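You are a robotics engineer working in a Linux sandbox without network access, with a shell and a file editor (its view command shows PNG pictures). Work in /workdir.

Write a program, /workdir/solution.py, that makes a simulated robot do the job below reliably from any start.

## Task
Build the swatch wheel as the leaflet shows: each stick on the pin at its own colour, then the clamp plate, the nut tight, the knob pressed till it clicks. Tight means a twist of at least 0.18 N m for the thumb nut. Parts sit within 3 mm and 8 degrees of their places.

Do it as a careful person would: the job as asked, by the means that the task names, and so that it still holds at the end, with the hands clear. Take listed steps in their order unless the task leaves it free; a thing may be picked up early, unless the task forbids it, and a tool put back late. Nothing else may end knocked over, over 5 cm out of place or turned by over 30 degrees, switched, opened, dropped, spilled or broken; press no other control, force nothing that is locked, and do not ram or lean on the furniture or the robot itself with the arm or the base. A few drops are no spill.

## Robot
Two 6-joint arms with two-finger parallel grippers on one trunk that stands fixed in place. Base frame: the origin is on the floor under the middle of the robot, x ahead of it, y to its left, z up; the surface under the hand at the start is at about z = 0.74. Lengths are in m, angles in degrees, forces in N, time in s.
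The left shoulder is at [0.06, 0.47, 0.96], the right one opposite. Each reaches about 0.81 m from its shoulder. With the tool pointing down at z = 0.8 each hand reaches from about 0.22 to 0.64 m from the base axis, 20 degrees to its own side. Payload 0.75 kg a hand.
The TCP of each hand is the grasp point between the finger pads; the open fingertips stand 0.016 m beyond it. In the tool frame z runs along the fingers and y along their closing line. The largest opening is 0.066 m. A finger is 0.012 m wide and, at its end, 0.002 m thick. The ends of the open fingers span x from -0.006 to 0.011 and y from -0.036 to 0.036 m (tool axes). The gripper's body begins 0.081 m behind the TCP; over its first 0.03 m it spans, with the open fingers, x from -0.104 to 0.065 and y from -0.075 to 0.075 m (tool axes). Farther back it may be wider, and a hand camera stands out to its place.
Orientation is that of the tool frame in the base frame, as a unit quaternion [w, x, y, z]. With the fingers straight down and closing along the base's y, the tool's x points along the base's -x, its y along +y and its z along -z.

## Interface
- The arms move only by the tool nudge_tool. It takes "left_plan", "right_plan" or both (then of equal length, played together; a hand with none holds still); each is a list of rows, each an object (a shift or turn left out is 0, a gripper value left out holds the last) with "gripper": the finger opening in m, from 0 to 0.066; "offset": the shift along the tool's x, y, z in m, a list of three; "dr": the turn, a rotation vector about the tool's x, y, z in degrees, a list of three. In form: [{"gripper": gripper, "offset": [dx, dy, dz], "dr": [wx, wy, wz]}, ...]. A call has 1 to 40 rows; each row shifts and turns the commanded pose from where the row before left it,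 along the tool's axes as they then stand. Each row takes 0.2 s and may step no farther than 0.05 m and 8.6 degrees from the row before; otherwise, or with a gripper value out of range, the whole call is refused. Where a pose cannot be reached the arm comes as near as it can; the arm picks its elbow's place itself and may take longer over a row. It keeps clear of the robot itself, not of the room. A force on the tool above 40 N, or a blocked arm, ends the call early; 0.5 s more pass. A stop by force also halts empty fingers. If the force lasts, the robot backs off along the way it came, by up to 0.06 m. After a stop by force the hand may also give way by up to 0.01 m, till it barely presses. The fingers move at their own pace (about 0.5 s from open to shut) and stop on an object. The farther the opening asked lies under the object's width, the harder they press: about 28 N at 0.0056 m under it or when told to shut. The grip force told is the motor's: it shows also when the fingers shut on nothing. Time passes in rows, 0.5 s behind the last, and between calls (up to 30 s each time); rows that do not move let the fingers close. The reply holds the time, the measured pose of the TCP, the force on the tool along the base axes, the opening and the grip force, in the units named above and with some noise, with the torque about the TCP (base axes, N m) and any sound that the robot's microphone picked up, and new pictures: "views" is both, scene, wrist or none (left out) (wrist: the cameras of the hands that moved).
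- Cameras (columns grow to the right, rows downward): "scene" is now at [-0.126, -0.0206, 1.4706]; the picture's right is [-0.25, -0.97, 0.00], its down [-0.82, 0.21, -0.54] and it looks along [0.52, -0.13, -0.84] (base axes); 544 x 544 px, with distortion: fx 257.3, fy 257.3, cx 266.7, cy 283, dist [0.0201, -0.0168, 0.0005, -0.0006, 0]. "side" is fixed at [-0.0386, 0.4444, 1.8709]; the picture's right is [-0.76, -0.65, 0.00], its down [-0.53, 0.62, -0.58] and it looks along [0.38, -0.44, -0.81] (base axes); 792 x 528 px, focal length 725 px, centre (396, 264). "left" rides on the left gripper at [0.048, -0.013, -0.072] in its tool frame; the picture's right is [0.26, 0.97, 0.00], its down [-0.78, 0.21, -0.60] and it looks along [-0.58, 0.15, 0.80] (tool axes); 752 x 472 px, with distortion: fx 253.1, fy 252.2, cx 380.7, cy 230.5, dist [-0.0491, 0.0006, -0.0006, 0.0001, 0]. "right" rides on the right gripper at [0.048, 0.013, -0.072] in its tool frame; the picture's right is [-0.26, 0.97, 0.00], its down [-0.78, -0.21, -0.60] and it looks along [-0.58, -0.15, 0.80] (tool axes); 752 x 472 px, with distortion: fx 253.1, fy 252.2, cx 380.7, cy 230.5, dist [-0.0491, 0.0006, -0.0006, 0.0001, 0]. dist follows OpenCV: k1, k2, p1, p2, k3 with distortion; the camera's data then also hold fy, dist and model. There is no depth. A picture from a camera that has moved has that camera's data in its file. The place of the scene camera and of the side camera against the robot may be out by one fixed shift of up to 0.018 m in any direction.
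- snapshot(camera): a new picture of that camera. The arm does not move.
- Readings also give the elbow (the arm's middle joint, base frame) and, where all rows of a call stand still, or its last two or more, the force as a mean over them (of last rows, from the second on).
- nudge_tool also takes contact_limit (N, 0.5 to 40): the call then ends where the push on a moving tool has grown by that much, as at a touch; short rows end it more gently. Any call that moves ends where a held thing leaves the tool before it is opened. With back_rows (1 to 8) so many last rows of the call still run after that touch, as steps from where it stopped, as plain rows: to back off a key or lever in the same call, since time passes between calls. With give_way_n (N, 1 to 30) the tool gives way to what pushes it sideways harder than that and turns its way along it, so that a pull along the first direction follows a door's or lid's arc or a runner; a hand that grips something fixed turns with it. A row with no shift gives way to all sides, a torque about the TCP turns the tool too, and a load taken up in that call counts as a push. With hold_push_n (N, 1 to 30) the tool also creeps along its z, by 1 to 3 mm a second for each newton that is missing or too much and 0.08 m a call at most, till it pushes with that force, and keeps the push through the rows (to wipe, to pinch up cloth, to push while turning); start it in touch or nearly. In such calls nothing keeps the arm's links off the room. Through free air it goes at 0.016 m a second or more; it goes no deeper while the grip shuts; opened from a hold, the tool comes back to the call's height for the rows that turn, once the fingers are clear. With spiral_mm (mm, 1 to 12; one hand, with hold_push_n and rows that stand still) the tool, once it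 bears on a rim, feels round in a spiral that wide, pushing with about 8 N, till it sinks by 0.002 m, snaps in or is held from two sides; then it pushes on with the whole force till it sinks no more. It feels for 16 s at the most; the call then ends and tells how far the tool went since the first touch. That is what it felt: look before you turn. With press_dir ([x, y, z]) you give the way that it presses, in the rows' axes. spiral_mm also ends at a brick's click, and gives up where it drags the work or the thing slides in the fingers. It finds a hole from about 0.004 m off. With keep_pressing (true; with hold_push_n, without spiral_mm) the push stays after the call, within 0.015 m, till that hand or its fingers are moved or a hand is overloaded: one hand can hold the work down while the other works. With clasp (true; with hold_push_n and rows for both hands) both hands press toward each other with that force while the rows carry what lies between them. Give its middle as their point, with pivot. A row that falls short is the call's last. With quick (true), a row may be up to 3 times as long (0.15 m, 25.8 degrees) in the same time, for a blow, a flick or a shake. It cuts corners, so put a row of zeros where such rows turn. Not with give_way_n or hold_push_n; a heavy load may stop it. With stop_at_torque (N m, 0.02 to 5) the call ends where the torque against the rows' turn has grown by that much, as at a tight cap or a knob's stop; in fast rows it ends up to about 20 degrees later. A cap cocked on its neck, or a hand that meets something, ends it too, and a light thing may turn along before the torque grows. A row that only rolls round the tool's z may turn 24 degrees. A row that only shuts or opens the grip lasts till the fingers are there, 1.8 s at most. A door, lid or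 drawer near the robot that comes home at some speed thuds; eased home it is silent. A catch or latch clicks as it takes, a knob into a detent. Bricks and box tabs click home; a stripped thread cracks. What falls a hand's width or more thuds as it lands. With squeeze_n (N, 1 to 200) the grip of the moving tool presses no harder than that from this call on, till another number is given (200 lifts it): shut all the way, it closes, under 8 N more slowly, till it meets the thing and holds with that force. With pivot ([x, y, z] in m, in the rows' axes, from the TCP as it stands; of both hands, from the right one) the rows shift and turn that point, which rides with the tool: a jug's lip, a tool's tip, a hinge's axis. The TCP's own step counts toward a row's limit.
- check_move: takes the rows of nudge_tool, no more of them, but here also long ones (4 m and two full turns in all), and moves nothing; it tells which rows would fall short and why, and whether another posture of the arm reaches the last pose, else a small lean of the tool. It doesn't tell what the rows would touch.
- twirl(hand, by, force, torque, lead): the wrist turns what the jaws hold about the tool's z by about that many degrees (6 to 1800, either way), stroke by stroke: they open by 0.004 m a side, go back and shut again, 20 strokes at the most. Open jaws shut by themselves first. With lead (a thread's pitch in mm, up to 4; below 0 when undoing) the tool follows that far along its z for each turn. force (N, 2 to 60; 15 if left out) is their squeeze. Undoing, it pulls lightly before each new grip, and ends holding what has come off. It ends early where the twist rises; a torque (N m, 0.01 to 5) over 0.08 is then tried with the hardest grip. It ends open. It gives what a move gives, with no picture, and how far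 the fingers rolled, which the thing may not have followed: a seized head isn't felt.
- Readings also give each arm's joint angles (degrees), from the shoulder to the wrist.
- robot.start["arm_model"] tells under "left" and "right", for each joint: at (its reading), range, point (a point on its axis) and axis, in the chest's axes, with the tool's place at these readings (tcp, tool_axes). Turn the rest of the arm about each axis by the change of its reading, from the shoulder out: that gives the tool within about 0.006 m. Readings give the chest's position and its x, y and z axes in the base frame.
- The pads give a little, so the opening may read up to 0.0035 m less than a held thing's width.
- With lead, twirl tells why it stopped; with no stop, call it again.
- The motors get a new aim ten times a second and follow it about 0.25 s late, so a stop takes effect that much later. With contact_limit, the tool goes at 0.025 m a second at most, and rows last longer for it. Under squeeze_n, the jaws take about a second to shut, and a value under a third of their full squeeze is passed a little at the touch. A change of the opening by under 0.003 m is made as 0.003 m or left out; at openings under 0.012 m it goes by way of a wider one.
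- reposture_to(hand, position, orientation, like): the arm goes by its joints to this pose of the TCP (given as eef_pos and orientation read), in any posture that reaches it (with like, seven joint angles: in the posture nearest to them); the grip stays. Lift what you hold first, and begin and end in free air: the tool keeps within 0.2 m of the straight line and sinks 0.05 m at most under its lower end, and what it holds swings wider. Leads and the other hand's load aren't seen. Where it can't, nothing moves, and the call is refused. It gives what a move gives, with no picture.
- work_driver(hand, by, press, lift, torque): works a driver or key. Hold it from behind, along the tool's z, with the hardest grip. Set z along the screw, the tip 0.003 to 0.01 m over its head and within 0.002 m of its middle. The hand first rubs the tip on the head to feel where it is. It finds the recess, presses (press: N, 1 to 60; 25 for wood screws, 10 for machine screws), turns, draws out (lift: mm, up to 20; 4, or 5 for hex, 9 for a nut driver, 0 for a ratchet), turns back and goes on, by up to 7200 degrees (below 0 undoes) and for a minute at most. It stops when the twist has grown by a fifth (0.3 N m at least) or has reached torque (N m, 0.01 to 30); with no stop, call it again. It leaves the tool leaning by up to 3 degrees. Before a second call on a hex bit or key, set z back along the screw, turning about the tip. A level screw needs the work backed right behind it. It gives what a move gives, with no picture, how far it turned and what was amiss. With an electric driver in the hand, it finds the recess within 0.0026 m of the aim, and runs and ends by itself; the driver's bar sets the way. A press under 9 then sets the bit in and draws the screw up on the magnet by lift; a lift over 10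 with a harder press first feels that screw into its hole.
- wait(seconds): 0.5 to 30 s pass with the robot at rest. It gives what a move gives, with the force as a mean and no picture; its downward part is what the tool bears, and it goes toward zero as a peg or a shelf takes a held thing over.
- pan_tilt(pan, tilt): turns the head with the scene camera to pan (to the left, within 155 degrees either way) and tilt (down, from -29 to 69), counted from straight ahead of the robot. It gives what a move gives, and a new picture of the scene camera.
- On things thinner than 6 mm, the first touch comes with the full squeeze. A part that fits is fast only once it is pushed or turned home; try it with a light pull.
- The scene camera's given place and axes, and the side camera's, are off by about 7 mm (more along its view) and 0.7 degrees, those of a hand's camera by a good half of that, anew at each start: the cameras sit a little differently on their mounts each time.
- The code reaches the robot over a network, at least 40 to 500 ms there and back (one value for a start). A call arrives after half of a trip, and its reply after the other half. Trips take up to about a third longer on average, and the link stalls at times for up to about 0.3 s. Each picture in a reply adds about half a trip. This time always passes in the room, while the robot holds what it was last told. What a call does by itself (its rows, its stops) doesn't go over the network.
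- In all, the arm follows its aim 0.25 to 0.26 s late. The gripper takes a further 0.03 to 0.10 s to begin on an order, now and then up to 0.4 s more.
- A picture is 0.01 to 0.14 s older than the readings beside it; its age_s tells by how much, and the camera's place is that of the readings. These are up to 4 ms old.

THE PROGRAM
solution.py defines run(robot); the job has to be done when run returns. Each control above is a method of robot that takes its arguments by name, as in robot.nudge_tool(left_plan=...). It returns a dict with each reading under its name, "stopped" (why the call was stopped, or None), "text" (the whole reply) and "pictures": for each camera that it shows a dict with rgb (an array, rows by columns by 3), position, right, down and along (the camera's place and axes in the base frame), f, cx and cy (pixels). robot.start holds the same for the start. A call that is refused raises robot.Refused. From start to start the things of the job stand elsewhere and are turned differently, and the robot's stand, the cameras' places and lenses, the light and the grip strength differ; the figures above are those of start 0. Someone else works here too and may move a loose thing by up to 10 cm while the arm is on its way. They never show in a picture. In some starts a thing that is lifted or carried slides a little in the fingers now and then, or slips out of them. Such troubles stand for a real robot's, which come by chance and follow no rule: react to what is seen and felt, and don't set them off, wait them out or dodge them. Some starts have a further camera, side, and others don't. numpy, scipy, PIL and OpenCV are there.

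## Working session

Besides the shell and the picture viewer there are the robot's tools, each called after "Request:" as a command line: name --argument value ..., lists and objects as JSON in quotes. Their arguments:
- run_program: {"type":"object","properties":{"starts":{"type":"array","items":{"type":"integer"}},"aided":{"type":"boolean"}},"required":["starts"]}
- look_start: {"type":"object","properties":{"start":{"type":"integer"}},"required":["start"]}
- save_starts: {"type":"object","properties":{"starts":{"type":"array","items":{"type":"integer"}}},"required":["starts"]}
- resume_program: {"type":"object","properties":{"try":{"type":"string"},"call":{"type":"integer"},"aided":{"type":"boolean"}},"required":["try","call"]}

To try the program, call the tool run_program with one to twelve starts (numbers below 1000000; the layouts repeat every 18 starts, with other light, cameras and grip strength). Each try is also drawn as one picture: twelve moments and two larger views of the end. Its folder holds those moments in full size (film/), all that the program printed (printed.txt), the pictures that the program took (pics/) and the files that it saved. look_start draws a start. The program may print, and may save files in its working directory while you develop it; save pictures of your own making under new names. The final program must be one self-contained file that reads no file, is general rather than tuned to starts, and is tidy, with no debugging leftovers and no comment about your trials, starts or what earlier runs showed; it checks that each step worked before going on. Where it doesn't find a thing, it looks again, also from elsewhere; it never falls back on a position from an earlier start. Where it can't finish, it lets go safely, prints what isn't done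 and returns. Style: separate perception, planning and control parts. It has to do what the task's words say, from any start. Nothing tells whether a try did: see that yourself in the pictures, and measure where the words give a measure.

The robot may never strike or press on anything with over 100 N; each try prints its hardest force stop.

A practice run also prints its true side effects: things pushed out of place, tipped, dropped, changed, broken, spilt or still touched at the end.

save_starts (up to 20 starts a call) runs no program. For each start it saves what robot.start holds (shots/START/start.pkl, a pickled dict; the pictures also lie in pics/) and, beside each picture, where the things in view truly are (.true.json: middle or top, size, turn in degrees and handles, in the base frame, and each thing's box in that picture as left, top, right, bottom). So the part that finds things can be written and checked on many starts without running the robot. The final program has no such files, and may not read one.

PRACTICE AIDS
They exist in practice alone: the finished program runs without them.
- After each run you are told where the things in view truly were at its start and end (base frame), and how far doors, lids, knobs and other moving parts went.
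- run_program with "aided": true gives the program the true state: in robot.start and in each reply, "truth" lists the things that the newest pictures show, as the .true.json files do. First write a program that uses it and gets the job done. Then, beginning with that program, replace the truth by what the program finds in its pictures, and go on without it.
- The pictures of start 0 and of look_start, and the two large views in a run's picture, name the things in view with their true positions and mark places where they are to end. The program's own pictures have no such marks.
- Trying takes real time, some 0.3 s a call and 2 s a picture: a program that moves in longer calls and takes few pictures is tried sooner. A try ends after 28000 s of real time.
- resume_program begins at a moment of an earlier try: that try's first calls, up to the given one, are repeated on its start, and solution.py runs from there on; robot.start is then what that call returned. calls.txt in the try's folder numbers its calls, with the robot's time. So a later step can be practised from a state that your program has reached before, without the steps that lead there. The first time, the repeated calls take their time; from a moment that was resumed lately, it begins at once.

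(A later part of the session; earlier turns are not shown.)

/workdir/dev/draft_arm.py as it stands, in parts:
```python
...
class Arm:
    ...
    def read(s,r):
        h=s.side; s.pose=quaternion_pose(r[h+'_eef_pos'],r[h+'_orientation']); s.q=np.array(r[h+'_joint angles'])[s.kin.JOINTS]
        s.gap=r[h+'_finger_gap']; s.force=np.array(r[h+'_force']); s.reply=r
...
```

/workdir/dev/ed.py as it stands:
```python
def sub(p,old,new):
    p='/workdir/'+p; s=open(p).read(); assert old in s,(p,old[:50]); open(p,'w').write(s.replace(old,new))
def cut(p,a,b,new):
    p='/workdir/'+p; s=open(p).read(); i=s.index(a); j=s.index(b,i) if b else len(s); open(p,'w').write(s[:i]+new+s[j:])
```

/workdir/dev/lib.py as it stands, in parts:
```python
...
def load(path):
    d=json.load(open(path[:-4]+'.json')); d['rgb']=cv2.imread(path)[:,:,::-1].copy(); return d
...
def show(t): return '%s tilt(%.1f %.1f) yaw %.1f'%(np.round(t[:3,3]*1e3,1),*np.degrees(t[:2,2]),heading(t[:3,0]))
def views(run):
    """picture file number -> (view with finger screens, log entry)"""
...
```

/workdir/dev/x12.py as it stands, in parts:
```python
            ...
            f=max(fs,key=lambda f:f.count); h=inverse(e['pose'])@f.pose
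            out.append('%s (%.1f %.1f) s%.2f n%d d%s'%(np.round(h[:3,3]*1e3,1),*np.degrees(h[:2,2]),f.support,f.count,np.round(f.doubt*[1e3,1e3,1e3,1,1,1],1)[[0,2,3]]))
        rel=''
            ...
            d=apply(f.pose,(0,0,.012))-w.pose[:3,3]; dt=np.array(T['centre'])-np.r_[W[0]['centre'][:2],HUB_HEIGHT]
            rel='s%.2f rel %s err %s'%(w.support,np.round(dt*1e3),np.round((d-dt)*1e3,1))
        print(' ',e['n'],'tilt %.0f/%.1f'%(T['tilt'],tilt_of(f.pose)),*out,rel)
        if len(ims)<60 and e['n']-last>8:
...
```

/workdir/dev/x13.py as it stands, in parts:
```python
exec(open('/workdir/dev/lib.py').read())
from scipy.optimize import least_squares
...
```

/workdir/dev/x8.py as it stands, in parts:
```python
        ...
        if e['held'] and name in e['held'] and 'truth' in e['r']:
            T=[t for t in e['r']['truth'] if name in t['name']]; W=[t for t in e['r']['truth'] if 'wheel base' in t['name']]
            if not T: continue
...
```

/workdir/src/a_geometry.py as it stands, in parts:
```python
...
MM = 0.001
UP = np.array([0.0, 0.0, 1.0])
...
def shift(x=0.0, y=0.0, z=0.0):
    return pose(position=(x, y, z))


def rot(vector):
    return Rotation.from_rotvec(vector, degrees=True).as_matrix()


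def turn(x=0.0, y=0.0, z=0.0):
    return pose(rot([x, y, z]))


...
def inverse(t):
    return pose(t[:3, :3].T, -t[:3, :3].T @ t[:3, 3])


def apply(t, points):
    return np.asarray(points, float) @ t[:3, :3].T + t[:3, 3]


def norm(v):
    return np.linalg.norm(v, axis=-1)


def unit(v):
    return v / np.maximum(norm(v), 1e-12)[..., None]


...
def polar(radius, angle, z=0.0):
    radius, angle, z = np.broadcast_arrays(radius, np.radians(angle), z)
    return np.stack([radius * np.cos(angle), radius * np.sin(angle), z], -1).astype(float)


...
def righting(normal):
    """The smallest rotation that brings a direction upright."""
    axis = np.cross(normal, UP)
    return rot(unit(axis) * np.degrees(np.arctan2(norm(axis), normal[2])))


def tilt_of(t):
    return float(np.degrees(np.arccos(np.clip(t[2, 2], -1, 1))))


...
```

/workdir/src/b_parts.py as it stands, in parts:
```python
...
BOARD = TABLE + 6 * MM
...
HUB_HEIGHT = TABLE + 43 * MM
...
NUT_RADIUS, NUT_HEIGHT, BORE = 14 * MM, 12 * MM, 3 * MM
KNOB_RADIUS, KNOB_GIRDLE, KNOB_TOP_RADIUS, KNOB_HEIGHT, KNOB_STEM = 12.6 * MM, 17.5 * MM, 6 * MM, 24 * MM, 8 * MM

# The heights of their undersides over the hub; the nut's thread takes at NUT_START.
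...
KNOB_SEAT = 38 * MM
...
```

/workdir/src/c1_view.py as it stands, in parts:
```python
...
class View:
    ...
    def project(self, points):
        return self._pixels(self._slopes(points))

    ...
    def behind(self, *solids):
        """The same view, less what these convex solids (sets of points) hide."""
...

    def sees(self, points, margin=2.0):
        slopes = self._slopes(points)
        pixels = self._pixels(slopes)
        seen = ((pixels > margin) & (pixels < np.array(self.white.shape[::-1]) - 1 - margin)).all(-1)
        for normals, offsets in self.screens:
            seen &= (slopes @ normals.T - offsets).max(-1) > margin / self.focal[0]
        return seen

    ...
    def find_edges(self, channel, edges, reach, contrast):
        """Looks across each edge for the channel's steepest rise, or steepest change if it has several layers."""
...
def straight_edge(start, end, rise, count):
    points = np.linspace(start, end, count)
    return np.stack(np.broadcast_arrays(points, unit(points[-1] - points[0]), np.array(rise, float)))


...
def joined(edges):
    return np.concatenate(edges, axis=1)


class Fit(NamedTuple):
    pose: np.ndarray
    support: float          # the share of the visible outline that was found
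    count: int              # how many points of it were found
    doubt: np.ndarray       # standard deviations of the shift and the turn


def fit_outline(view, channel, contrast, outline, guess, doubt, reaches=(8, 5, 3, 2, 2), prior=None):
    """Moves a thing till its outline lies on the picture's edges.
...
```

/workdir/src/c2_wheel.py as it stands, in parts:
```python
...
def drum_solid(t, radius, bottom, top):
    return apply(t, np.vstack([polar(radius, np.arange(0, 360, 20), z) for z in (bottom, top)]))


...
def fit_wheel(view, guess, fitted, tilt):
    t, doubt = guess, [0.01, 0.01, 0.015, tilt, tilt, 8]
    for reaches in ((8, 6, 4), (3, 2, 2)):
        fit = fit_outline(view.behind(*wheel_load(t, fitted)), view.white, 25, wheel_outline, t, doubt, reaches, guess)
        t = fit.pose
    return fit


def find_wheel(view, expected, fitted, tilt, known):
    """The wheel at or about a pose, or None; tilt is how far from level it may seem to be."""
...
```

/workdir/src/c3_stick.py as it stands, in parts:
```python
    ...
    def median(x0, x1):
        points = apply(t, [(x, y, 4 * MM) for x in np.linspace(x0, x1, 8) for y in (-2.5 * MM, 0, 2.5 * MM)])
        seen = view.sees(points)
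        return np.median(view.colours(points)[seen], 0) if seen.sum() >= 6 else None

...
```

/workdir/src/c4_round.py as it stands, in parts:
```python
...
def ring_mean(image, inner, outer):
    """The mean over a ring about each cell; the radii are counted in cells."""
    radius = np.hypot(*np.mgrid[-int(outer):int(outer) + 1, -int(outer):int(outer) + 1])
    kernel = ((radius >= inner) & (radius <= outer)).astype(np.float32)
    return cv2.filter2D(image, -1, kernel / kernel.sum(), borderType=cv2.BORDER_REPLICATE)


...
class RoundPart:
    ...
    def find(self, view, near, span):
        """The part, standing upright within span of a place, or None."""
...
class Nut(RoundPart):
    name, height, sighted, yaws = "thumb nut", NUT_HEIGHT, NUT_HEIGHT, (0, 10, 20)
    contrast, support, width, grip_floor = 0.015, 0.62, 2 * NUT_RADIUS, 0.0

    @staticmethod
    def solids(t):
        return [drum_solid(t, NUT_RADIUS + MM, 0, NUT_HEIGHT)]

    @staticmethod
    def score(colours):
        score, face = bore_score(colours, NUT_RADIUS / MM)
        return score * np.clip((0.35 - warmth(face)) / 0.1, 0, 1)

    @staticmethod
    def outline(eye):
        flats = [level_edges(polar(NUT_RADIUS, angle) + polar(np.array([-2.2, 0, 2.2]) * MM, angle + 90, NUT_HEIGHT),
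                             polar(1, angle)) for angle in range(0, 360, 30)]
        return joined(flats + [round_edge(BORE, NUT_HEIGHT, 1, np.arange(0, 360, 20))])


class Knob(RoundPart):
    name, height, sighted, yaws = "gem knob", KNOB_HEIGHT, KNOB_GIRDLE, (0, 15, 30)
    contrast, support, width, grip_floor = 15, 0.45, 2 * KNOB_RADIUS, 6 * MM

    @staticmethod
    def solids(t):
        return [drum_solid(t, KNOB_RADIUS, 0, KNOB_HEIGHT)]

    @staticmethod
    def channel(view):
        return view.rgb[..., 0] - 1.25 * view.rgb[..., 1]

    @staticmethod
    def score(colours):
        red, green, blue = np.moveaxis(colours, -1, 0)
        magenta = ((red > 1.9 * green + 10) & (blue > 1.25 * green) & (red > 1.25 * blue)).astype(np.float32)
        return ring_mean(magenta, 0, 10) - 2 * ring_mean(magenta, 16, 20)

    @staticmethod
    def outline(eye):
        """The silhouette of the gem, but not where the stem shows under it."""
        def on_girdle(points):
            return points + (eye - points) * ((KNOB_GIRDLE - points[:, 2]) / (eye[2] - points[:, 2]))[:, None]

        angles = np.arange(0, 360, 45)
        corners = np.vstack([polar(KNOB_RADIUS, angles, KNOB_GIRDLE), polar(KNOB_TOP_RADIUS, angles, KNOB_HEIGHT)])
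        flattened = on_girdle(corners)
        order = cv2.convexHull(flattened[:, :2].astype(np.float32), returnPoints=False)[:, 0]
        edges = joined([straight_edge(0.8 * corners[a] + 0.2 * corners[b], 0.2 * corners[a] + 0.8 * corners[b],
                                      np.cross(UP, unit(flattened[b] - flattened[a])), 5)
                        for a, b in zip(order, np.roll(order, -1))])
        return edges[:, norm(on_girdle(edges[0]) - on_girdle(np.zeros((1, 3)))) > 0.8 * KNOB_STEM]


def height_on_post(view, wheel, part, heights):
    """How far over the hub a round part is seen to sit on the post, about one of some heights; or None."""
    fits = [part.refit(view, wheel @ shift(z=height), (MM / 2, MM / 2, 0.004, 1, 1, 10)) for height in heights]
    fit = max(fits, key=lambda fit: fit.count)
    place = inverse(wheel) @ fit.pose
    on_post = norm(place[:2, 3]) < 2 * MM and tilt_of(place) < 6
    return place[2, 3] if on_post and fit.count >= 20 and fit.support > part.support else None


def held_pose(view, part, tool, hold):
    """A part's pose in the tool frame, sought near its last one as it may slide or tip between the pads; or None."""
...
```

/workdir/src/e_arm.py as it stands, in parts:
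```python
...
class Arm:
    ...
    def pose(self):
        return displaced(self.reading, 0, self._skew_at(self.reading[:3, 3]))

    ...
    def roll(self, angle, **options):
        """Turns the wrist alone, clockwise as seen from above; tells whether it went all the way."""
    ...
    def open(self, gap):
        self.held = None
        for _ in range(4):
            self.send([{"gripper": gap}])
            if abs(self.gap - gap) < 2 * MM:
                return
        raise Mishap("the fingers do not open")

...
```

```bash
cd /workdir && cp -r src src_020 && cat > /tmp/p1.py <<'E'
exec(open('/workdir/dev/ed.py').read())
sub('src/b_parts.py','KNOB_RADIUS, KNOB_GIRDLE, KNOB_TOP_RADIUS, KNOB_HEIGHT, KNOB_STEM = 12.6 * MM, 17.5 * MM, 6 * MM, 24 * MM, 8 * MM\n',
'''KNOB_RADIUS, KNOB_GIRDLE, KNOB_HEIGHT = 12 * MM, 16.8 * MM, 24 * MM
KNOB_RINGS = np.array([(7.6, 0), (7.6, 9.6), (11.45, 12), (12, 16.8), (5.2, 24)]) * MM      # radius and height
''')
sub('src/c1_view.py','''    def sees(self, points''','''    def unscreened(self):
        view = copy.copy(self)
        view.screens = []
        return view

    def sees(self, points''')
sub('src/c1_view.py','''class Fit(NamedTuple):''','''def silhouette(solids, eye, spacing):
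    """The outer edges of convex solids that overlap, seen from a point; the channel rises inward."""
    frame, cones, edges = righting(eye), [], []
    for solid in solids:
        local = (solid - eye) @ frame.T
        corners = solid[cv2.convexHull((local[:, :2] / -local[:, 2:]).astype(np.float32), returnPoints=False)[:, 0]]
        following = np.roll(corners, -1, 0)
        inward = np.cross(following - eye, corners - eye)
        counts = (norm(inward) / norm(eye) / spacing).astype(int)
        cones.append(unit(inward))
        edges += [straight_edge(a, b, rise, count + 2)[:, 1:-1]
                  for a, b, rise, count in zip(corners, following, cones[-1], counts)]
    edges = joined(edges)
    covers = sum(((edges[0] - eye) @ cone.T).min(1) > -0.4 * MM for cone in cones)
    return edges[:, covers == 1]


class Fit(NamedTuple):''')
cut('src/c4_round.py','class Knob(RoundPart):','def height_on_post','''class Knob(RoundPart):
    name, height, sighted, yaws = "gem knob", KNOB_HEIGHT, KNOB_GIRDLE, (0, 15, 30)
    contrast, support, width, grip_floor = 0.07, 0.45, 2 * KNOB_RADIUS, 6 * MM

    @staticmethod
    def solids(t):
        return [drum_solid(t, KNOB_RADIUS + MM, 0, KNOB_HEIGHT)]

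    @staticmethod
    def channel(view):
        red, green, blue = np.moveaxis(view.rgb, -1, 0)
        return (red + blue - 2 * green) / (red + green + blue + 40)

    @staticmethod
    def score(colours):
        red, green, blue = np.moveaxis(colours, -1, 0)
        magenta = ((red > 1.9 * green + 10) & (blue > 1.25 * green) & (red > 1.25 * blue)).astype(np.float32)
        return ring_mean(magenta, 0, 10) - 2 * ring_mean(magenta, 16, 20)

    @staticmethod
    def outline(eye):
        """The silhouette of the eight-sided stem and gem."""
        rings = polar(KNOB_RINGS[:, :1], np.arange(0, 360, 45), KNOB_RINGS[:, 1:])
        return silhouette([np.vstack(rings[:2]), np.vstack(rings[1:])], eye, 1.5 * MM)

    def refit(self, view, guess, doubt=(0.003, 0.003, 0.003, 1, 1, 10)):
        """Its colour tells the gem from the fingers, so its outline counts right up to them."""
        return super().refit(view.unscreened(), guess, doubt)


''')
E
python3 /tmp/p1.py; grep -h -A12 "^# take.*knob" runs/020_start*/printed.txt | grep -o " g [0-9.]* [0-9]*" | sort | uniq -c | sort -k3 -n | head; grep -h -B3 "held_pose gem" runs/020_start*/printed.txt | grep -o " g [0-9.]* [0-9]*" | sort | uniq -c
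cat > dev/x15.py <<'E'
exec(open('/workdir/dev/lib.py').read())
K=Knob(); mode=sys.argv[1]
for run in sys.argv[2:]:
    V=views('runs/'+run); L=pickle.load(open('runs/%s/log.pkl'%run,'rb')); hold=None
    for k,(f,e) in V.src.items():
        T=[t for t in e['r']['truth'] if 'knob' in t['name']]; W=[t for t in e['r']['truth'] if 'wheel base' in t['name']]
        if mode=='held':
            if e['held']!='gem knob': hold=None; continue
            if hold is None: hold=e['hold']; print('pick',run,show(hold))
            v=V[k]; T=T[0]; t0=time.time(); h=held_pose(v,K,e['pose'],hold); t0=time.time()-t0; hold=hold if h is None else h; f=K.refit(v,e['pose']@hold); rel=''
            if W and norm((e['pose']-e['wheel'])[:2,3])<0.04:
                w=fit_wheel(v.behind(*Knob.solids(f.pose)),e['wheel'],e['fitted'],0.3)
                d=apply(e['pose']@hold,(0,0,.012))-w.pose[:3,3]; dt=np.array(T['centre'])-np.r_[W[0]['centre'][:2],HUB_HEIGHT]
                rel='rel %s err %s'%(np.round(dt*1e3),np.round((d-dt)*1e3,1))
            print(' ',e['n'],h is not None,'tilt %.0f/%.1f'%(T['tilt'],tilt_of(e['pose']@hold)),np.round(hold[:3,3]*1e3,1),np.round(np.degrees(hold[:2,2]),1),'s%.2f n%d'%(f.support,f.count),rel,'%.1fs'%t0)
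        if mode=='post':
            if e['held'] or 'thumb nut' not in e['fitted'] or not W or norm((e['pose']-e['wheel'])[:2,3])>0.15: continue
            v=V[k]; w=find_wheel(v,e['wheel'],e['fitted'],0.7,True)
            if w is None: print(e['n'],'no wheel'); continue
            f=K.refit(v,w.pose@shift(z=KNOB_SEAT+MM),(1.5*MM,1.5*MM,0.003,2,2,10))
            print(' ',run,e['n'],T and (np.round((np.array(T[0]['centre'])-np.r_[W[0]['centre'][:2],HUB_HEIGHT+.012])*1e3),T[0]['tilt']),'w%.2f'%w.support,show(inverse(w.pose)@f.pose),'s%.2f n%d'%(f.support,f.count))
        if mode=='find':
            if e['held'] or k%2: continue
            v=V[k]; ax=v.place[:3,2]; spot=v.eye+ax*(BOARD-v.eye[2])/ax[2]
            for lev in (BOARD+4*MM,HUB_HEIGHT+3*MM):
                f=K.find(v,np.r_[spot[:2],lev],0.15)
                ok=f is not None and T and norm(f.pose[:2,3]-T[0]['centre'][:2])<0.03
                if f is not None or (lev<0.76 and T and norm(spot[:2]-T[0]['centre'][:2])<0.13 and v.sees(np.array(T[0]['centre']),20)): print(' ',run,e['n'],'TRUE' if ok else 'false',f and (np.round((apply(f.pose,(0,0,.012))-(T[0]['centre'] if ok else 0))*1e3,1),round(f.support,2),f.count),T and T[0]['tilt'],T and T[0]['centre'][2])
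        V.pop(k,None)
E
python3 dev/x15.py held 020_start{2,5,6,8} > /tmp/a1 & python3 dev/x15.py post 020_start{2,5,6,8} > /tmp/a2; wait; cat /tmp/a1 /tmp/a2 | cut -c1-190
```

```text
      3  g 21.8 33
      1  g 22.5 32
      2  g 22.5 33
      2  g 22.6 33
      3  g 22.6 24
      6  g 49.9 0
      7  g 50.0 0
      5  g 65.8 0
     30  g 65.9 0
     21  g 66.0 0
      7  g 21.8 33
      1  g 22.5 32
     19  g 22.5 33
      1  g 22.5 34
      9  g 22.6 24
      7  g 22.6 33
pick 020_start2 [-1.   0.  24.2] tilt(0.3 0.6) yaw -160.8
  539 True tilt 1/0.6 [ 0.5 -0.3 20.6] [0.  0.2] s0.78 n29  2.5s
  542 False tilt 7/6.7 [ 0.5 -0.3 20.6] [0.  0.2] s0.54 n20 rel [-3. -6. 84.] err [-0.7  0.2  0.8] 3.3s
  544 True tilt 7/6.9 [ 1.2  0.1 19.9] [-0.2 -0.1] s0.76 n29 rel [-3. -3. 70.] err [-0.6 -0.6  1.3] 0.1s
  554 True tilt 7/6.8 [ 1.8 -0.2 19.5] [-0.6 -0.4] s0.71 n27 rel [-3. -4. 58.] err [-1.2 -1.6  1.5] 0.1s
pick 020_start5 [ 0.1  0.  24.7] tilt(0.5 -0.2) yaw -172.4
  620 True tilt 0/0.5 [ 0.8  0.6 22.7] [ 0.1 -0.7] s0.77 n30  3.7s
  623 True tilt 1/3.0 [ 0.4  0.3 26.8] [ 0.1 -1.2] s0.68 n25 rel [ -7. -12.  78.] err [ 0.9 -2.2  2.3] 3.8s
  625 True tilt 5/6.4 [-0.1  0.4 27.7] [-0.1 -1.5] s0.66 n25 rel [ 2.  2. 60.] err [-0.8 -0.6  1.3] 3.5s
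  632 True tilt 4/5.9 [ 0.4  0.2 26.8] [-0.  -1.8] s0.71 n27 rel [ 2.  3. 58.] err [-1.1 -1.9  2.5] 3.6s
  638 True tilt 4/6.7 [ 0.4  0.2 27. ] [-0.2 -2.1] s0.70 n26 rel [ 1.  2. 58.] err [ 0.  -1.8  2.2] 3.3s
  647 True tilt 3/6.2 [ 0.6  0.5 26.7] [-0.4 -2.3] s0.74 n29 rel [ 0.  0. 58.] err [-0.8 -1.3  2.1] 0.1s
  654 True tilt 3/5.8 [ 0.3  0.7 27.2] [-0.6 -2.1] s0.68 n26 rel [ 1.  2. 58.] err [-0.6 -1.3  2. ] 3.2s
  662 True tilt 3/5.7 [ 1.1  0.4 26.5] [-0.8 -2.2] s0.72 n28 rel [-1.  0. 58.] err [-0.7 -1.8  2.5] 3.0s
  674 True tilt 2/7.1 [ 1.5  0.6 30.1] [-8.3 -2.3] s0.67 n26 rel [ 0.  0. 51.] err [-0.1 -0.4  2.3] 3.0s
  682 True tilt 3/6.1 [ 1.6  0.4 30.5] [-7.9 -1.8] s0.79 n31 rel [ 3.  3. 58.] err [-0.4 -0.1  1.5] 0.1s
  694 True tilt 3/5.9 [ 1.8  0.5 30.2] [-7.7 -1.4] s0.82 n31 rel [ 0.  1. 51.] err [-0.1 -1.4  2. ] 0.1s
pick 020_start6 [ 0.3  0.  24.1] tilt(-0.4 -0.3) yaw -177.5
  584 True tilt 0/1.0 [ 1.5 -0.2 21. ] [-0.9 -0.7] s0.81 n30  0.1s
  587 True tilt 1/1.5 [ 1.6 -0.2 21.2] [-1.2 -0.8] s0.75 n27 rel [ 0. -1. 82.] err [ 1.3  0.2 -0.5] 0.1s
  589 True tilt 8/6.4 [ 2.2 -0.2 20.1] [-1.6 -1. ] s0.73 n27 rel [-5. -5. 71.] err [0.  0.2 0.2] 0.0s
  596 True tilt 7/6.2 [ 2.  -0.2 20.6] [-1.6 -1.1] s0.59 n22 rel [-4. -7. 59.] err [ 0.5  0.3 -0.7] 2.3s
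  605 True tilt 9/37.5 [-6.5  0.  22.8] [27.1 -1.1] s0.62 n25 rel [-4. -4. 58.] err [ 1.4  2.3 -4.1] 2.2s
pick 020_start8 [-0.7  0.  23.3] tilt(0.2 0.4) yaw -165.2
  625 True tilt 2/0.9 [ 1.7  0.  17.9] [-0.1  0.6] s0.79 n30  2.3s
  628 True tilt 2/1.2 [ 2.9 -0.1 16.9] [-0.5  0.9] s0.84 n32 rel [-3. -1. 82.] err [-0.4 -1.7  1.9] 0.1s
  630 True tilt 3/1.3 [ 3.2 -0.2 16.5] [-1.1  1.2] s0.74 n28 rel [-2. -2. 69.] err [-1.1 -1.8  1.9] 0.1s
  640 True tilt 3/1.7 [ 3.4 -0.2 16.3] [-1.4  1.5] s0.87 n33 rel [-2. -2. 58.] err [-1.  -1.9  2.1] 0.1s
  020_start2 476 (array([ 299., -292.,  -37.]), 0) w0.82 [-0.6 -0.1 38.4] tilt(-0.3 -0.1) yaw -0.0 s0.08 n3
  020_start2 480 (array([ 299., -292.,  -37.]), 0) w0.79 [-0.2 -0.4 40.1] tilt(-0.1 -0.1) yaw -0.0 s0.06 n2
  020_start2 529 (array([ 303., -291.,  -37.]), 0) w0.88 [ 0. -0. 39.] tilt(-0.0 -0.0) yaw 0.0 s0.00 n0
  020_start2 575 (array([ 0.,  1., 38.]), 10) w0.83 [-1.3 -0.9 40.3] tilt(-0.5 -0.3) yaw -0.0 s0.46 n16
  020_start2 577 (array([ 0.,  1., 38.]), 10) w0.84 [-0.7 -0.3 36.7] tilt(-0.5 -0.0) yaw 0.0 s0.55 n22
  020_start2 579 (array([ 0.,  1., 38.]), 10) w0.79 [-1.3  0.4 39.3] tilt(-0.9 1.0) yaw 0.0 s0.80 n32
  020_start2 582 (array([ 0.,  1., 38.]), 10) w0.85 [-0.9 -0.6 38.3] tilt(-0.4 -0.4) yaw -0.0 s0.59 n22
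  020_start2 600 (array([ 0.,  0., 38.]), 0) w0.85 [-0.2 -1.1 41.7] tilt(0.2 -0.3) yaw -0.0 s0.66 n23
  020_start5 559 (array([ 243., -444.,  -43.]), 0) w0.88 [ 0.4  1.3 37.5] tilt(-0.0 0.4) yaw 0.0 s0.10 n4
  020_start5 563 (array([ 243., -444.,  -43.]), 0) w0.88 [-0.  0. 39.] tilt(-0.0 0.0) yaw 0.0 s0.00 n0
  020_start5 609 (array([ 244., -446.,  -43.]), 0) w0.71 [-0.3  0.4 39.8] tilt(-0.1 0.1) yaw 0.0 s0.03 n1
  020_start5 611 (array([ 244., -446.,  -43.]), 0) w0.90 [-1.  -0.4 41.6] tilt(-0.3 -0.1) yaw 0.0 s0.06 n2
  020_start5 713 (array([ 0.,  1., 39.]), 0) w0.89 [ 1.9  0.4 43.4] tilt(-1.6 -0.1) yaw -0.0 s0.87 n33
  020_start5 715 (array([ 0.,  1., 39.]), 0) w0.92 [ 1.1  0.1 43.9] tilt(0.9 0.4) yaw -0.0 s0.94 n34
  020_start5 740 (array([ 0.,  2., 38.]), 11) w0.93 [ 0.6 -1.  43.6] tilt(0.5 -1.1) yaw 0.0 s0.92 n34
  020_start5 741 (array([ 0.,  2., 38.]), 11) w0.93 [ 0.6 -1.  43.7] tilt(0.6 -1.1) yaw 0.0 s0.92 n34
  020_start5 743 (array([ 0.,  2., 38.]), 11) w0.91 [-1.4 -0.2 41.2] tilt(-0.5 -0.2) yaw -0.0 s0.79 n27
  020_start5 746 (array([ 0.,  2., 38.]), 11) w0.92 [ 0.7 -0.9 39.6] tilt(0.3 -0.7) yaw 0.0 s0.53 n19
  020_start5 769 (array([ 0.,  1., 38.]), 11) w0.94 [ 0.4 -1.1 39.6] tilt(0.2 -0.5) yaw 0.0 s0.57 n21
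  020_start5 771 (array([ 0.,  1., 38.]), 11) w0.92 [ 0.4 -0.8 42.6] tilt(0.4 -0.6) yaw 0.0 s0.78 n28
  020_start5 773 (array([ 0.,  1., 38.]), 11) w0.92 [-0.1 -0.7 39. ] tilt(0.0 -0.5) yaw -0.0 s0.53 n19
  020_start6 526 (array([ 214., -457.,  -43.]), 0) w0.83 [-0.5 -0.6 41.3] tilt(-0.2 -0.2) yaw -0.0 s0.11 n4
  020_start6 530 (array([ 214., -457.,  -43.]), 0) w0.74 [ 0.  0. 39.] tilt(0.0 0.0) yaw 0.0 s0.00 n0
  020_start6 575 (array([ 217., -454.,  -43.]), 0) w0.78 [-0.  0. 39.] tilt(0.0 0.0) yaw 0.0 s0.00 n0
  020_start6 626 (array([33., 63.,  3.]), 73) w0.77 [ 0.3 -0.5 40.2] tilt(0.0 -0.2) yaw -0.0 s0.11 n4
  020_start6 628 (array([33., 63.,  3.]), 73) w0.83 [ 0. -0. 39.] tilt(-0.0 -0.0) yaw 0.0 s0.00 n0
  020_start6 630 (array([33., 63.,  3.]), 73) w0.75 [-0.  0. 39.] tilt(-0.0 0.0) yaw -0.0 s0.00 n0
  020_start6 632 (array([33., 63.,  3.]), 73) w0.84 [ 0.  0. 39.] tilt(0.0 0.0) yaw -0.0 s0.00 n0
  020_start6 634 (array([33., 63.,  3.]), 73) w0.85 [-0.  0. 39.] tilt(0.0 0.0) yaw -0.0 s0.00 n0
  020_start6 636 (array([33., 63.,  3.]), 73) w0.83 [-0.  0. 39.] tilt(-0.0 0.0) yaw -0.0 s0.00 n0
  020_start6 638 (array([33., 63.,  3.]), 73) w0.73 [ 0.  0. 39.] tilt(0.0 0.0) yaw -0.0 s0.00 n0
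  020_start6 640 (array([33., 63.,  3.]), 73) w0.86 [-0.  0. 39.] tilt(-0.0 0.0) yaw -0.0 s0.00 n0
  020_start6 642 (array([33., 63.,  3.]), 73) w0.84 [ 0.  0. 39.] tilt(0.0 -0.0) yaw 0.0 s0.00 n0
  020_start6 646 (array([33., 63.,  3.]), 73) w0.72 [ 0.2 -0.  38.6] tilt(0.0 0.0) yaw -0.0 s0.03 n1
  020_start6 649 (array([33., 63.,  3.]), 73) w0.73 [ 0.  0. 39.] tilt(0.0 -0.0) yaw -0.0 s0.00 n0
  020_start6 651 (array([33., 63.,  3.]), 73) w0.84 [ 0.  0. 39.] tilt(0.0 -0.0) yaw 0.0 s0.00 n0
  020_start6 653 (array([33., 63.,  3.]), 73) w0.84 [ 0.  0. 39.] tilt(0.0 -0.0) yaw 0.0 s0.00 n0
  020_start6 655 (array([33., 63.,  3.]), 73) w0.81 [ 0.  0. 39.] tilt(0.0 0.0) yaw 0.0 s0.00 n0
  020_start6 657 (array([33., 63.,  3.]), 73) w0.83 [-0.   0.3 39.9] tilt(-0.0 0.1) yaw 0.0 s0.03 n1
  020_start6 659 (array([33., 63.,  3.]), 73) w0.86 [ 1.  -0.4 37.2] tilt(0.4 -0.1) yaw 0.0 s0.05 n2
  020_start6 661 (array([33., 63.,  3.]), 73) w0.98 [-0.5 -1.2 37.6] tilt(-0.3 -0.6) yaw 0.0 s0.05 n2
  020_start6 664 (array([33., 63.,  3.]), 73) w0.85 [ 0.2 -0.9 37.1] tilt(0.1 -0.5) yaw 0.0 s0.09 n4
  020_start6 667 (array([33., 63.,  3.]), 73) w0.93 [-0.4  0.5 40.9] tilt(-0.1 0.1) yaw 0.0 s0.02 n1
  020_start6 670 (array([33., 63.,  3.]), 73) w0.88 [ 0.  0. 39.] tilt(0.0 -0.0) yaw 0.0 s0.00 n0
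  020_start6 672 (array([33., 63.,  3.]), 73) w0.83 [ 0.  0. 39.] tilt(0.0 0.0) yaw -0.0 s0.00 n0
  020_start6 674 (array([33., 63.,  3.]), 73) w0.83 [ 0. -0. 39.] tilt(0.0 -0.0) yaw -0.0 s0.00 n0
  020_start6 676 (array([33., 63.,  3.]), 73) w0.96 [ 0. -0. 39.] tilt(0.0 -0.0) yaw 0.0 s0.00 n0
680 no wheel
683 no wheel
  020_start6 686 (array([33., 63.,  3.]), 73) w0.85 [ 0.  0. 39.] tilt(0.0 0.0) yaw -0.0 s0.00 n0
  020_start6 688 (array([33., 63.,  3.]), 73) w0.75 [-0. -0. 39.] tilt(0.0 -0.0) yaw 0.0 s0.00 n0
  020_start6 690 (array([33., 63.,  3.]), 73) w0.86 [ 0.  0. 39.] tilt(-0.0 -0.0) yaw 0.0 s0.00 n0
  020_start6 692 (array([33., 63.,  3.]), 73) w0.81 [-0.1 -0.  39.2] tilt(-0.0 -0.0) yaw 0.0 s0.05 n2
  020_start6 696 (array([33., 63.,  3.]), 73) w0.75 [-0.2 -0.7 37.6] tilt(-0.2 -0.2) yaw -0.0 s0.08 n3
  020_start6 698 (array([33., 63.,  3.]), 73) w0.75 [ 0.2 -0.1 38.4] tilt(0.1 0.0) yaw 0.0 s0.05 n2
  020_start6 701 (array([33., 63.,  3.]), 73) w0.86 [-0.  0. 39.] tilt(0.0 0.0) yaw -0.0 s0.00 n0
  020_start6 703 (array([33., 63.,  3.]), 73) w0.84 [ 0.  0. 39.] tilt(0.0 -0.0) yaw -0.0 s0.00 n0
  020_start6 705 (array([33., 63.,  3.]), 73) w0.84 [ 0.  0. 39.] tilt(-0.0 -0.0) yaw -0.0 s0.00 n0
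  020_start6 707 (array([33., 63.,  3.]), 73) w0.85 [ 0. -0. 39.] tilt(-0.0 -0.0) yaw -0.0 s0.00 n0
  020_start6 709 (array([33., 63.,  3.]), 73) w0.82 [ 0.4 -0.5 36.9] tilt(0.1 -0.1) yaw 0.0 s0.05 n2
  020_start6 711 (array([33., 63.,  3.]), 73) w0.99 [-1.4 -0.9 40.8] tilt(-0.8 -0.6) yaw -0.0 s0.09 n4
  020_start6 714 (array([33., 63.,  3.]), 73) w0.87 [ 0.1 -0.9 37.8] tilt(0.0 -0.5) yaw 0.0 s0.09 n4
  020_start8 441 (array([ 285., -325.,  -37.]), 0) w0.85 [-0. -0. 39.] tilt(0.0 -0.0) yaw 0.0 s0.00 n0
  020_start8 445 (array([ 285., -325.,  -37.]), 0) w0.80 [-0.4 -0.2 40.2] tilt(-0.1 -0.0) yaw 0.0 s0.06 n2
  020_start8 499 (array([ 290., -322.,  -37.]), 0) w0.91 [ 0.  0. 39.] tilt(0.0 -0.0) yaw 0.0 s0.00 n0
  020_start8 509 (array([ 290., -322.,  -37.]), 0) w0.90 [ 0.  0. 39.] tilt(-0.0 0.0) yaw 0.0 s0.00 n0
  020_start8 511 (array([ 290., -322.,  -37.]), 0) w0.87 [-0. -0. 39.] tilt(-0.0 0.0) yaw 0.0 s0.00 n0
  020_start8 513 (array([ 290., -322.,  -37.]), 0) w0.86 [ 0.  0. 39.] tilt(-0.0 -0.0) yaw 0.0 s0.00 n0
  020_start8 527 (array([ 290., -322.,  -37.]), 0) w0.85 [-1.3 -0.8 38.8] tilt(-0.7 -0.4) yaw 0.0 s0.12 n5
530 no wheel
  020_start8 537 (array([ 290., -322.,  -37.]), 0) w0.98 [-0.  -0.9 40.2] tilt(0.0 -0.4) yaw 0.0 s0.09 n4
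  020_start8 542 (array([ 290., -322.,  -37.]), 0) w0.86 [-0.5  0.2 40.4] tilt(-0.3 0.1) yaw 0.0 s0.02 n1
545 no wheel
548 no wheel
  020_start8 551 (array([ 290., -322.,  -37.]), 0) w0.87 [ 0.  0. 39.] tilt(0.0 0.0) yaw -0.0 s0.00 n0
  020_start8 553 (array([ 290., -322.,  -37.]), 0) w0.82 [-0.  0. 39.] tilt(0.0 -0.0) yaw 0.0 s0.00 n0
  020_start8 555 (array([ 290., -322.,  -37.]), 0) w0.90 [-0. -0. 39.] tilt(-0.0 -0.0) yaw -0.0 s0.00 n0
  020_start8 557 (array([ 290., -322.,  -37.]), 0) w0.64 [-0.1  0.6 39.9] tilt(-0.0 0.2) yaw 0.0 s0.03 n1
  020_start8 559 (array([ 290., -322.,  -37.]), 0) w0.62 [-0.2 -0.9 38.6] tilt(-0.1 -0.5) yaw 0.0 s0.05 n2
  020_start8 563 (array([ 290., -322.,  -37.]), 0) w0.85 [-0.1 -0.2 38.4] tilt(-0.1 -0.1) yaw 0.0 s0.02 n1
  020_start8 566 (array([ 290., -322.,  -37.]), 0) w0.70 [ 0. -0. 39.] tilt(-0.0 0.0) yaw 0.0 s0.00 n0
  020_start8 569 (array([ 290., -322.,  -37.]), 0) w0.79 [-0.1 -0.2 38.9] tilt(-0.1 -0.1) yaw 0.0 s0.05 n2
  020_start8 571 (array([ 290., -322.,  -37.]), 0) w0.86 [ 0. -0. 39.] tilt(-0.0 -0.0) yaw -0.0 s0.00 n0
  020_start8 573 (array([ 290., -322.,  -37.]), 0) w0.81 [ 0.  0. 39.] tilt(-0.0 0.0) yaw -0.0 s0.00 n0
  020_start8 575 (array([ 290., -322.,  -37.]), 0) w0.92 [ 0. -0. 39.] tilt(0.0 -0.0) yaw -0.0 s0.00 n0
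  020_start8 577 (array([ 290., -322.,  -37.]), 0) w0.76 [-0.2 -0.5 38.7] tilt(-0.1 -0.1) yaw -0.0 s0.10 n4
579 no wheel
  020_start8 582 (array([ 290., -322.,  -37.]), 0) w0.62 [ 0.  0. 39.] tilt(-0.0 0.0) yaw 0.0 s0.00 n0
  020_start8 585 (array([ 290., -322.,  -37.]), 0) w0.61 [-0.1  0.1 39.5] tilt(-0.0 0.0) yaw -0.0 s0.03 n1
  020_start8 588 (array([ 290., -322.,  -37.]), 0) w0.86 [-0. -0. 39.] tilt(0.0 -0.0) yaw 0.0 s0.00 n0
  020_start8 590 (array([ 290., -322.,  -37.]), 0) w0.82 [ 0. -0. 39.] tilt(-0.0 -0.0) yaw 0.0 s0.00 n0
  020_start8 592 (array([ 290., -322.,  -37.]), 0) w0.90 [-0. -0. 39.] tilt(-0.0 -0.0) yaw -0.0 s0.00 n0
  020_start8 594 (array([ 290., -322.,  -37.]), 0) w0.64 [-0.4  0.2 40.5] tilt(-0.1 -0.0) yaw -0.0 s0.07 n3
596 no wheel
  020_start8 598 (array([ 290., -322.,  -37.]), 0) w0.84 [-1.5 -0.2 39.4] tilt(-0.9 -0.2) yaw -0.0 s0.10 n4
603 no wheel
  020_start8 605 (array([ 290., -322.,  -37.]), 0) w0.98 [-0.  -0.6 39.6] tilt(0.0 -0.2) yaw 0.0 s0.07 n3
  020_start8 652 (array([ 0.,  0., 38.]), 0) w0.86 [-0.2 -0.3 40.6] tilt(-0.0 0.5) yaw -0.0 s0.64 n23
```

```bash
cd /workdir && cat > dev/x16.py <<'E'
exec(open('/workdir/dev/lib.py').read())
WL=float(sys.argv[1]); CON=float(sys.argv[2]); INNER=int(sys.argv[3])
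class K2(Knob):
    contrast=CON
    @staticmethod
    def channel(view):
        red, green, blue = np.moveaxis(view.rgb, -1, 0)
        m=(red + blue - 2 * green) / (red + green + blue + 40)
        return np.dstack([m*float(sys.argv[4]),WL*np.sqrt(view.rgb/255+0.02)]).astype(np.float32)
    @staticmethod
    def outline(eye):
        rings = polar(KNOB_RINGS[:, :1], np.arange(0, 360, 45), KNOB_RINGS[:, 1:])
        edges=[silhouette([np.vstack(rings[:2]), np.vstack(rings[1:])], eye, 1.5 * MM)]
        g,t=rings[3],rings[4]; n=unit(np.cross(np.roll(g,-1,0)-g,t-g)); front=(n*unit(eye-g)).sum(1)>0.25
        for k in range(8):
            if INNER and front[k]: edges.append(straight_edge(t[k],t[(k+1)%8],n[k]*[1,1,0],4)[:,1:-1])
            if INNER>1 and front[k] and front[k-1]: edges.append(straight_edge(t[k],g[k],n[k]-n[k-1],6)[:,1:-1])
        return joined(edges)
K=K2()
if not os.path.exists('/tmp/kn.pkl'):
    D=[]
    for run in '2 5 6 8'.split():
        V=views('runs/020_start'+run); hold=None
        for k,(f,e) in V.src.items():
            T=[t for t in e['r']['truth'] if 'knob' in t['name']]; W=[t for t in e['r']['truth'] if 'wheel base' in t['name']]
            if not T or not W: continue
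            dt=np.array(T[0]['centre'])-np.r_[W[0]['centre'][:2],HUB_HEIGHT]
            if norm(dt[:2])>0.03: continue
            v=V[k]; w=fit_wheel(v.behind(*Knob.solids(e['wheel']@shift(*(dt-UP*.012)))),e['wheel'],e['fitted'],0.5)
            if w.support>0.7: e2={k:e[k] for k in('n','held','pose')}; del v.e; D.append((run,e2,v,w.pose,dt,T[0]['tilt']))
    pickle.dump(D,open('/tmp/kn.pkl','wb'))
D=pickle.load(open('/tmp/kn.pkl','rb')); E=[]; ims=[]
for run,e,v,w,dt,tl in D:
    R=e['pose'][:3,:3]@rot([180,0,0]) if e['held'] else np.eye(3)
    g=pose(R,w[:3,3]+dt)@shift(z=-.012)
    f=K.refit(v,g,(.004,.004,.004,5,5,10)); err=(apply(f.pose,(0,0,.012))-w[:3,3]-dt)*1e3
    E.append((bool(e['held']),norm(err[:2]),err[2],tilt_of(f.pose)-tl,f.support,f.count))
    if len(sys.argv)>5: print(run,e['n'],bool(e['held']),tl,'%.1f'%tilt_of(f.pose),np.round(err,1),'s%.2f n%d'%(f.support,f.count),np.round(np.degrees((inverse(g)@f.pose)[:2,2]),1))
E=np.array(E)
for h in(1,0): s=E[E[:,0]==h]; print(sys.argv[1:5],'held' if h else 'post','lat %.2f z %.2f+-%.2f tilt rms %.1f supp %.2f min %.2f n %.0f'%(s[:,1].mean(),s[:,2].mean(),s[:,2].std(),np.sqrt((s[:,3]**2).mean()),s[:,4].mean(),s[:,4].min(),s[:,5].mean()))
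E
python3 dev/x16.py 0 0.07 0 1; for a in "0.5 0.03 0 1" "0.5 0.02 1 1" "0.5 0.02 2 1" "1 0.02 2 1" "1 0.02 2 0.5" "1 0.015 2 0" "1 0.015 1 0.5"; do python3 dev/x16.py $a; done
```

```text
['0', '0.07', '0', '1'] held lat 1.06 z 1.03+-0.98 tilt rms 2.0 supp 0.73 min 0.57 n 28
['0', '0.07', '0', '1'] post lat 1.81 z 4.38+-2.39 tilt rms 7.2 supp 0.78 min 0.53 n 29
['0.5', '0.03', '0', '1'] held lat 1.23 z 1.48+-1.05 tilt rms 1.8 supp 0.77 min 0.59 n 29
['0.5', '0.03', '0', '1'] post lat 1.62 z 4.47+-1.10 tilt rms 6.9 supp 0.90 min 0.82 n 34
['0.5', '0.02', '1', '1'] held lat 1.62 z 1.84+-1.15 tilt rms 1.7 supp 0.67 min 0.58 n 32
['0.5', '0.02', '1', '1'] post lat 1.68 z 4.69+-1.24 tilt rms 5.4 supp 0.79 min 0.71 n 40
['0.5', '0.02', '2', '1'] held lat 1.45 z 1.70+-1.17 tilt rms 1.5 supp 0.64 min 0.48 n 42
['0.5', '0.02', '2', '1'] post lat 1.77 z 4.85+-1.34 tilt rms 4.5 supp 0.71 min 0.52 n 49
['1', '0.02', '2', '1'] held lat 1.52 z 1.94+-1.05 tilt rms 1.7 supp 0.68 min 0.55 n 44
['1', '0.02', '2', '1'] post lat 1.62 z 4.58+-1.06 tilt rms 4.4 supp 0.73 min 0.64 n 51
['1', '0.02', '2', '0.5'] held lat 1.43 z 2.06+-0.66 tilt rms 1.6 supp 0.69 min 0.59 n 44
['1', '0.02', '2', '0.5'] post lat 1.48 z 4.30+-1.23 tilt rms 4.3 supp 0.75 min 0.65 n 51
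['1', '0.015', '2', '0'] held lat 1.52 z 2.15+-0.77 tilt rms 1.6 supp 0.69 min 0.57 n 45
['1', '0.015', '2', '0'] post lat 1.61 z 4.49+-0.93 tilt rms 4.2 supp 0.77 min 0.66 n 52
['1', '0.015', '1', '0.5'] held lat 1.41 z 1.66+-0.95 tilt rms 1.7 supp 0.69 min 0.60 n 33
['1', '0.015', '1', '0.5'] post lat 1.50 z 4.23+-0.84 tilt rms 5.2 supp 0.79 min 0.75 n 39
```

```bash
cd /workdir && cat > dev/x17.py <<'E'
import sys; sys.argv=['',1,0.02,2,0]
exec(open('/workdir/dev/x16.py').read().split("D=pickle.load(open('/tmp/kn.pkl'")[0])
from scipy.optimize import least_squares
K2.channel=staticmethod(lambda v:v.hues*np.float32([1,1,1,4]))
D=pickle.load(open('/tmp/kn.pkl','rb'))
def rings_of(p): return np.array([(p[0],p[8]),(p[0],p[1]),(p[2],p[3]),(p[4],p[5]),(p[6],p[7])])*MM
p=np.array([7.8,9.6,11.7,12,12.3,16.8,5.6,24,0])
def all_edges(R):
    r=polar(R[:,:1],np.arange(0,360,45),R[:,1:]); V=r.reshape(-1,3); return V
for it in range(4):
    KNOB_RINGS=rings_of(p); V0=all_edges(KNOB_RINGS); obs=[]; S=[]
    pairs=np.array([(a,b) for a in range(40) for b in range(a+1,40)])
    for run,e,v,w,dt,tl in D:
        R=e['pose'][:3,:3]@rot([180,0,0]) if e['held'] else np.eye(3)
        g=pose(R,w[:3,3]+dt)@shift(z=-.012); ch=K.channel(v); u=v.unscreened()
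        f=max((fit_outline(u,ch,0.02,K.outline,g@turn(z=y),(.002,.002,.001,6,6,10),(6,4,3,2,2)) for y in(0,15,30)),key=lambda f:f.count); t=f.pose; S.append(f.support)
        o=K.outline(apply(inverse(t),v.eye)); px,ac,fo=u.find_edges(ch,(apply(t,o[0]),o[1]@t[:3,:3].T,o[2]@t[:3,:3].T),2,0.03)
        A=V0[pairs[:,0]]; B=V0[pairs[:,1]]-A; s=np.clip(((o[0][:,None]-A)*B).sum(-1)/(B*B).sum(-1),0,1); d=norm(o[0][:,None]-A-s[...,None]*B)+1e-5*norm(B); i=d.argmin(1)
        obs.append((v,t,pairs[i][fo],s[np.arange(len(i)),i][fo],px[fo],ac[fo],w[:3,3]+dt,tl))
    def res(x):
        V=all_edges(rings_of(x[:9])); out=[]
        for (v,t,pr,s,px,ac,c,tl),y in zip(obs,x[9:].reshape(-1,6)):
            t=t@pose(rot(y[3:]),y[:3]*MM); P=V[pr[:,0]]*(1-s[:,None])+V[pr[:,1]]*s[:,None]
            out+=[((v.project(apply(t,P))-px)*ac).sum(1),(apply(t,(0,0,.012))-c)*1e3*[.3,.3,.5],[(tilt_of(t)-tl)*.15],y*.01]
        return np.concatenate(out+[[(x[7]-24)*5,x[8]*5]])
    from scipy.sparse import lil_matrix
    n=[len(o[3])+10 for o in obs]; J=lil_matrix((sum(n)+2,9+6*len(obs))); J[:,:9]=1; a=0
    for k,m in enumerate(n): J[a:a+m,9+6*k:15+6*k]=1; a+=m
    r=least_squares(res,np.r_[p,np.zeros(6*len(obs))],loss='soft_l1',f_scale=0.3,jac_sparsity=J,max_nfev=15); p=r.x[:9]
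    print(np.round(p,2),'supp %.2f'%np.mean(S),np.median(abs(r.fun)))
E
python3 dev/x17.py
```

```text
[ 7.85  9.6  11.88 12.23 12.23 17.54  5.95 23.99 -0.  ] supp 0.74 0.16750030572650898
[ 7.89  9.6  11.95 12.74 12.12 18.04  6.12 23.97  0.  ] supp 0.84 0.15780604041536095
[ 7.91  9.59 11.95 12.77 12.07 18.23  6.12 23.99 -0.02] supp 0.88 0.1405356931881813
[ 7.91  9.59 11.96 12.8  12.05 18.28  6.11 24.   -0.02] supp 0.89 0.14244201303625037
```

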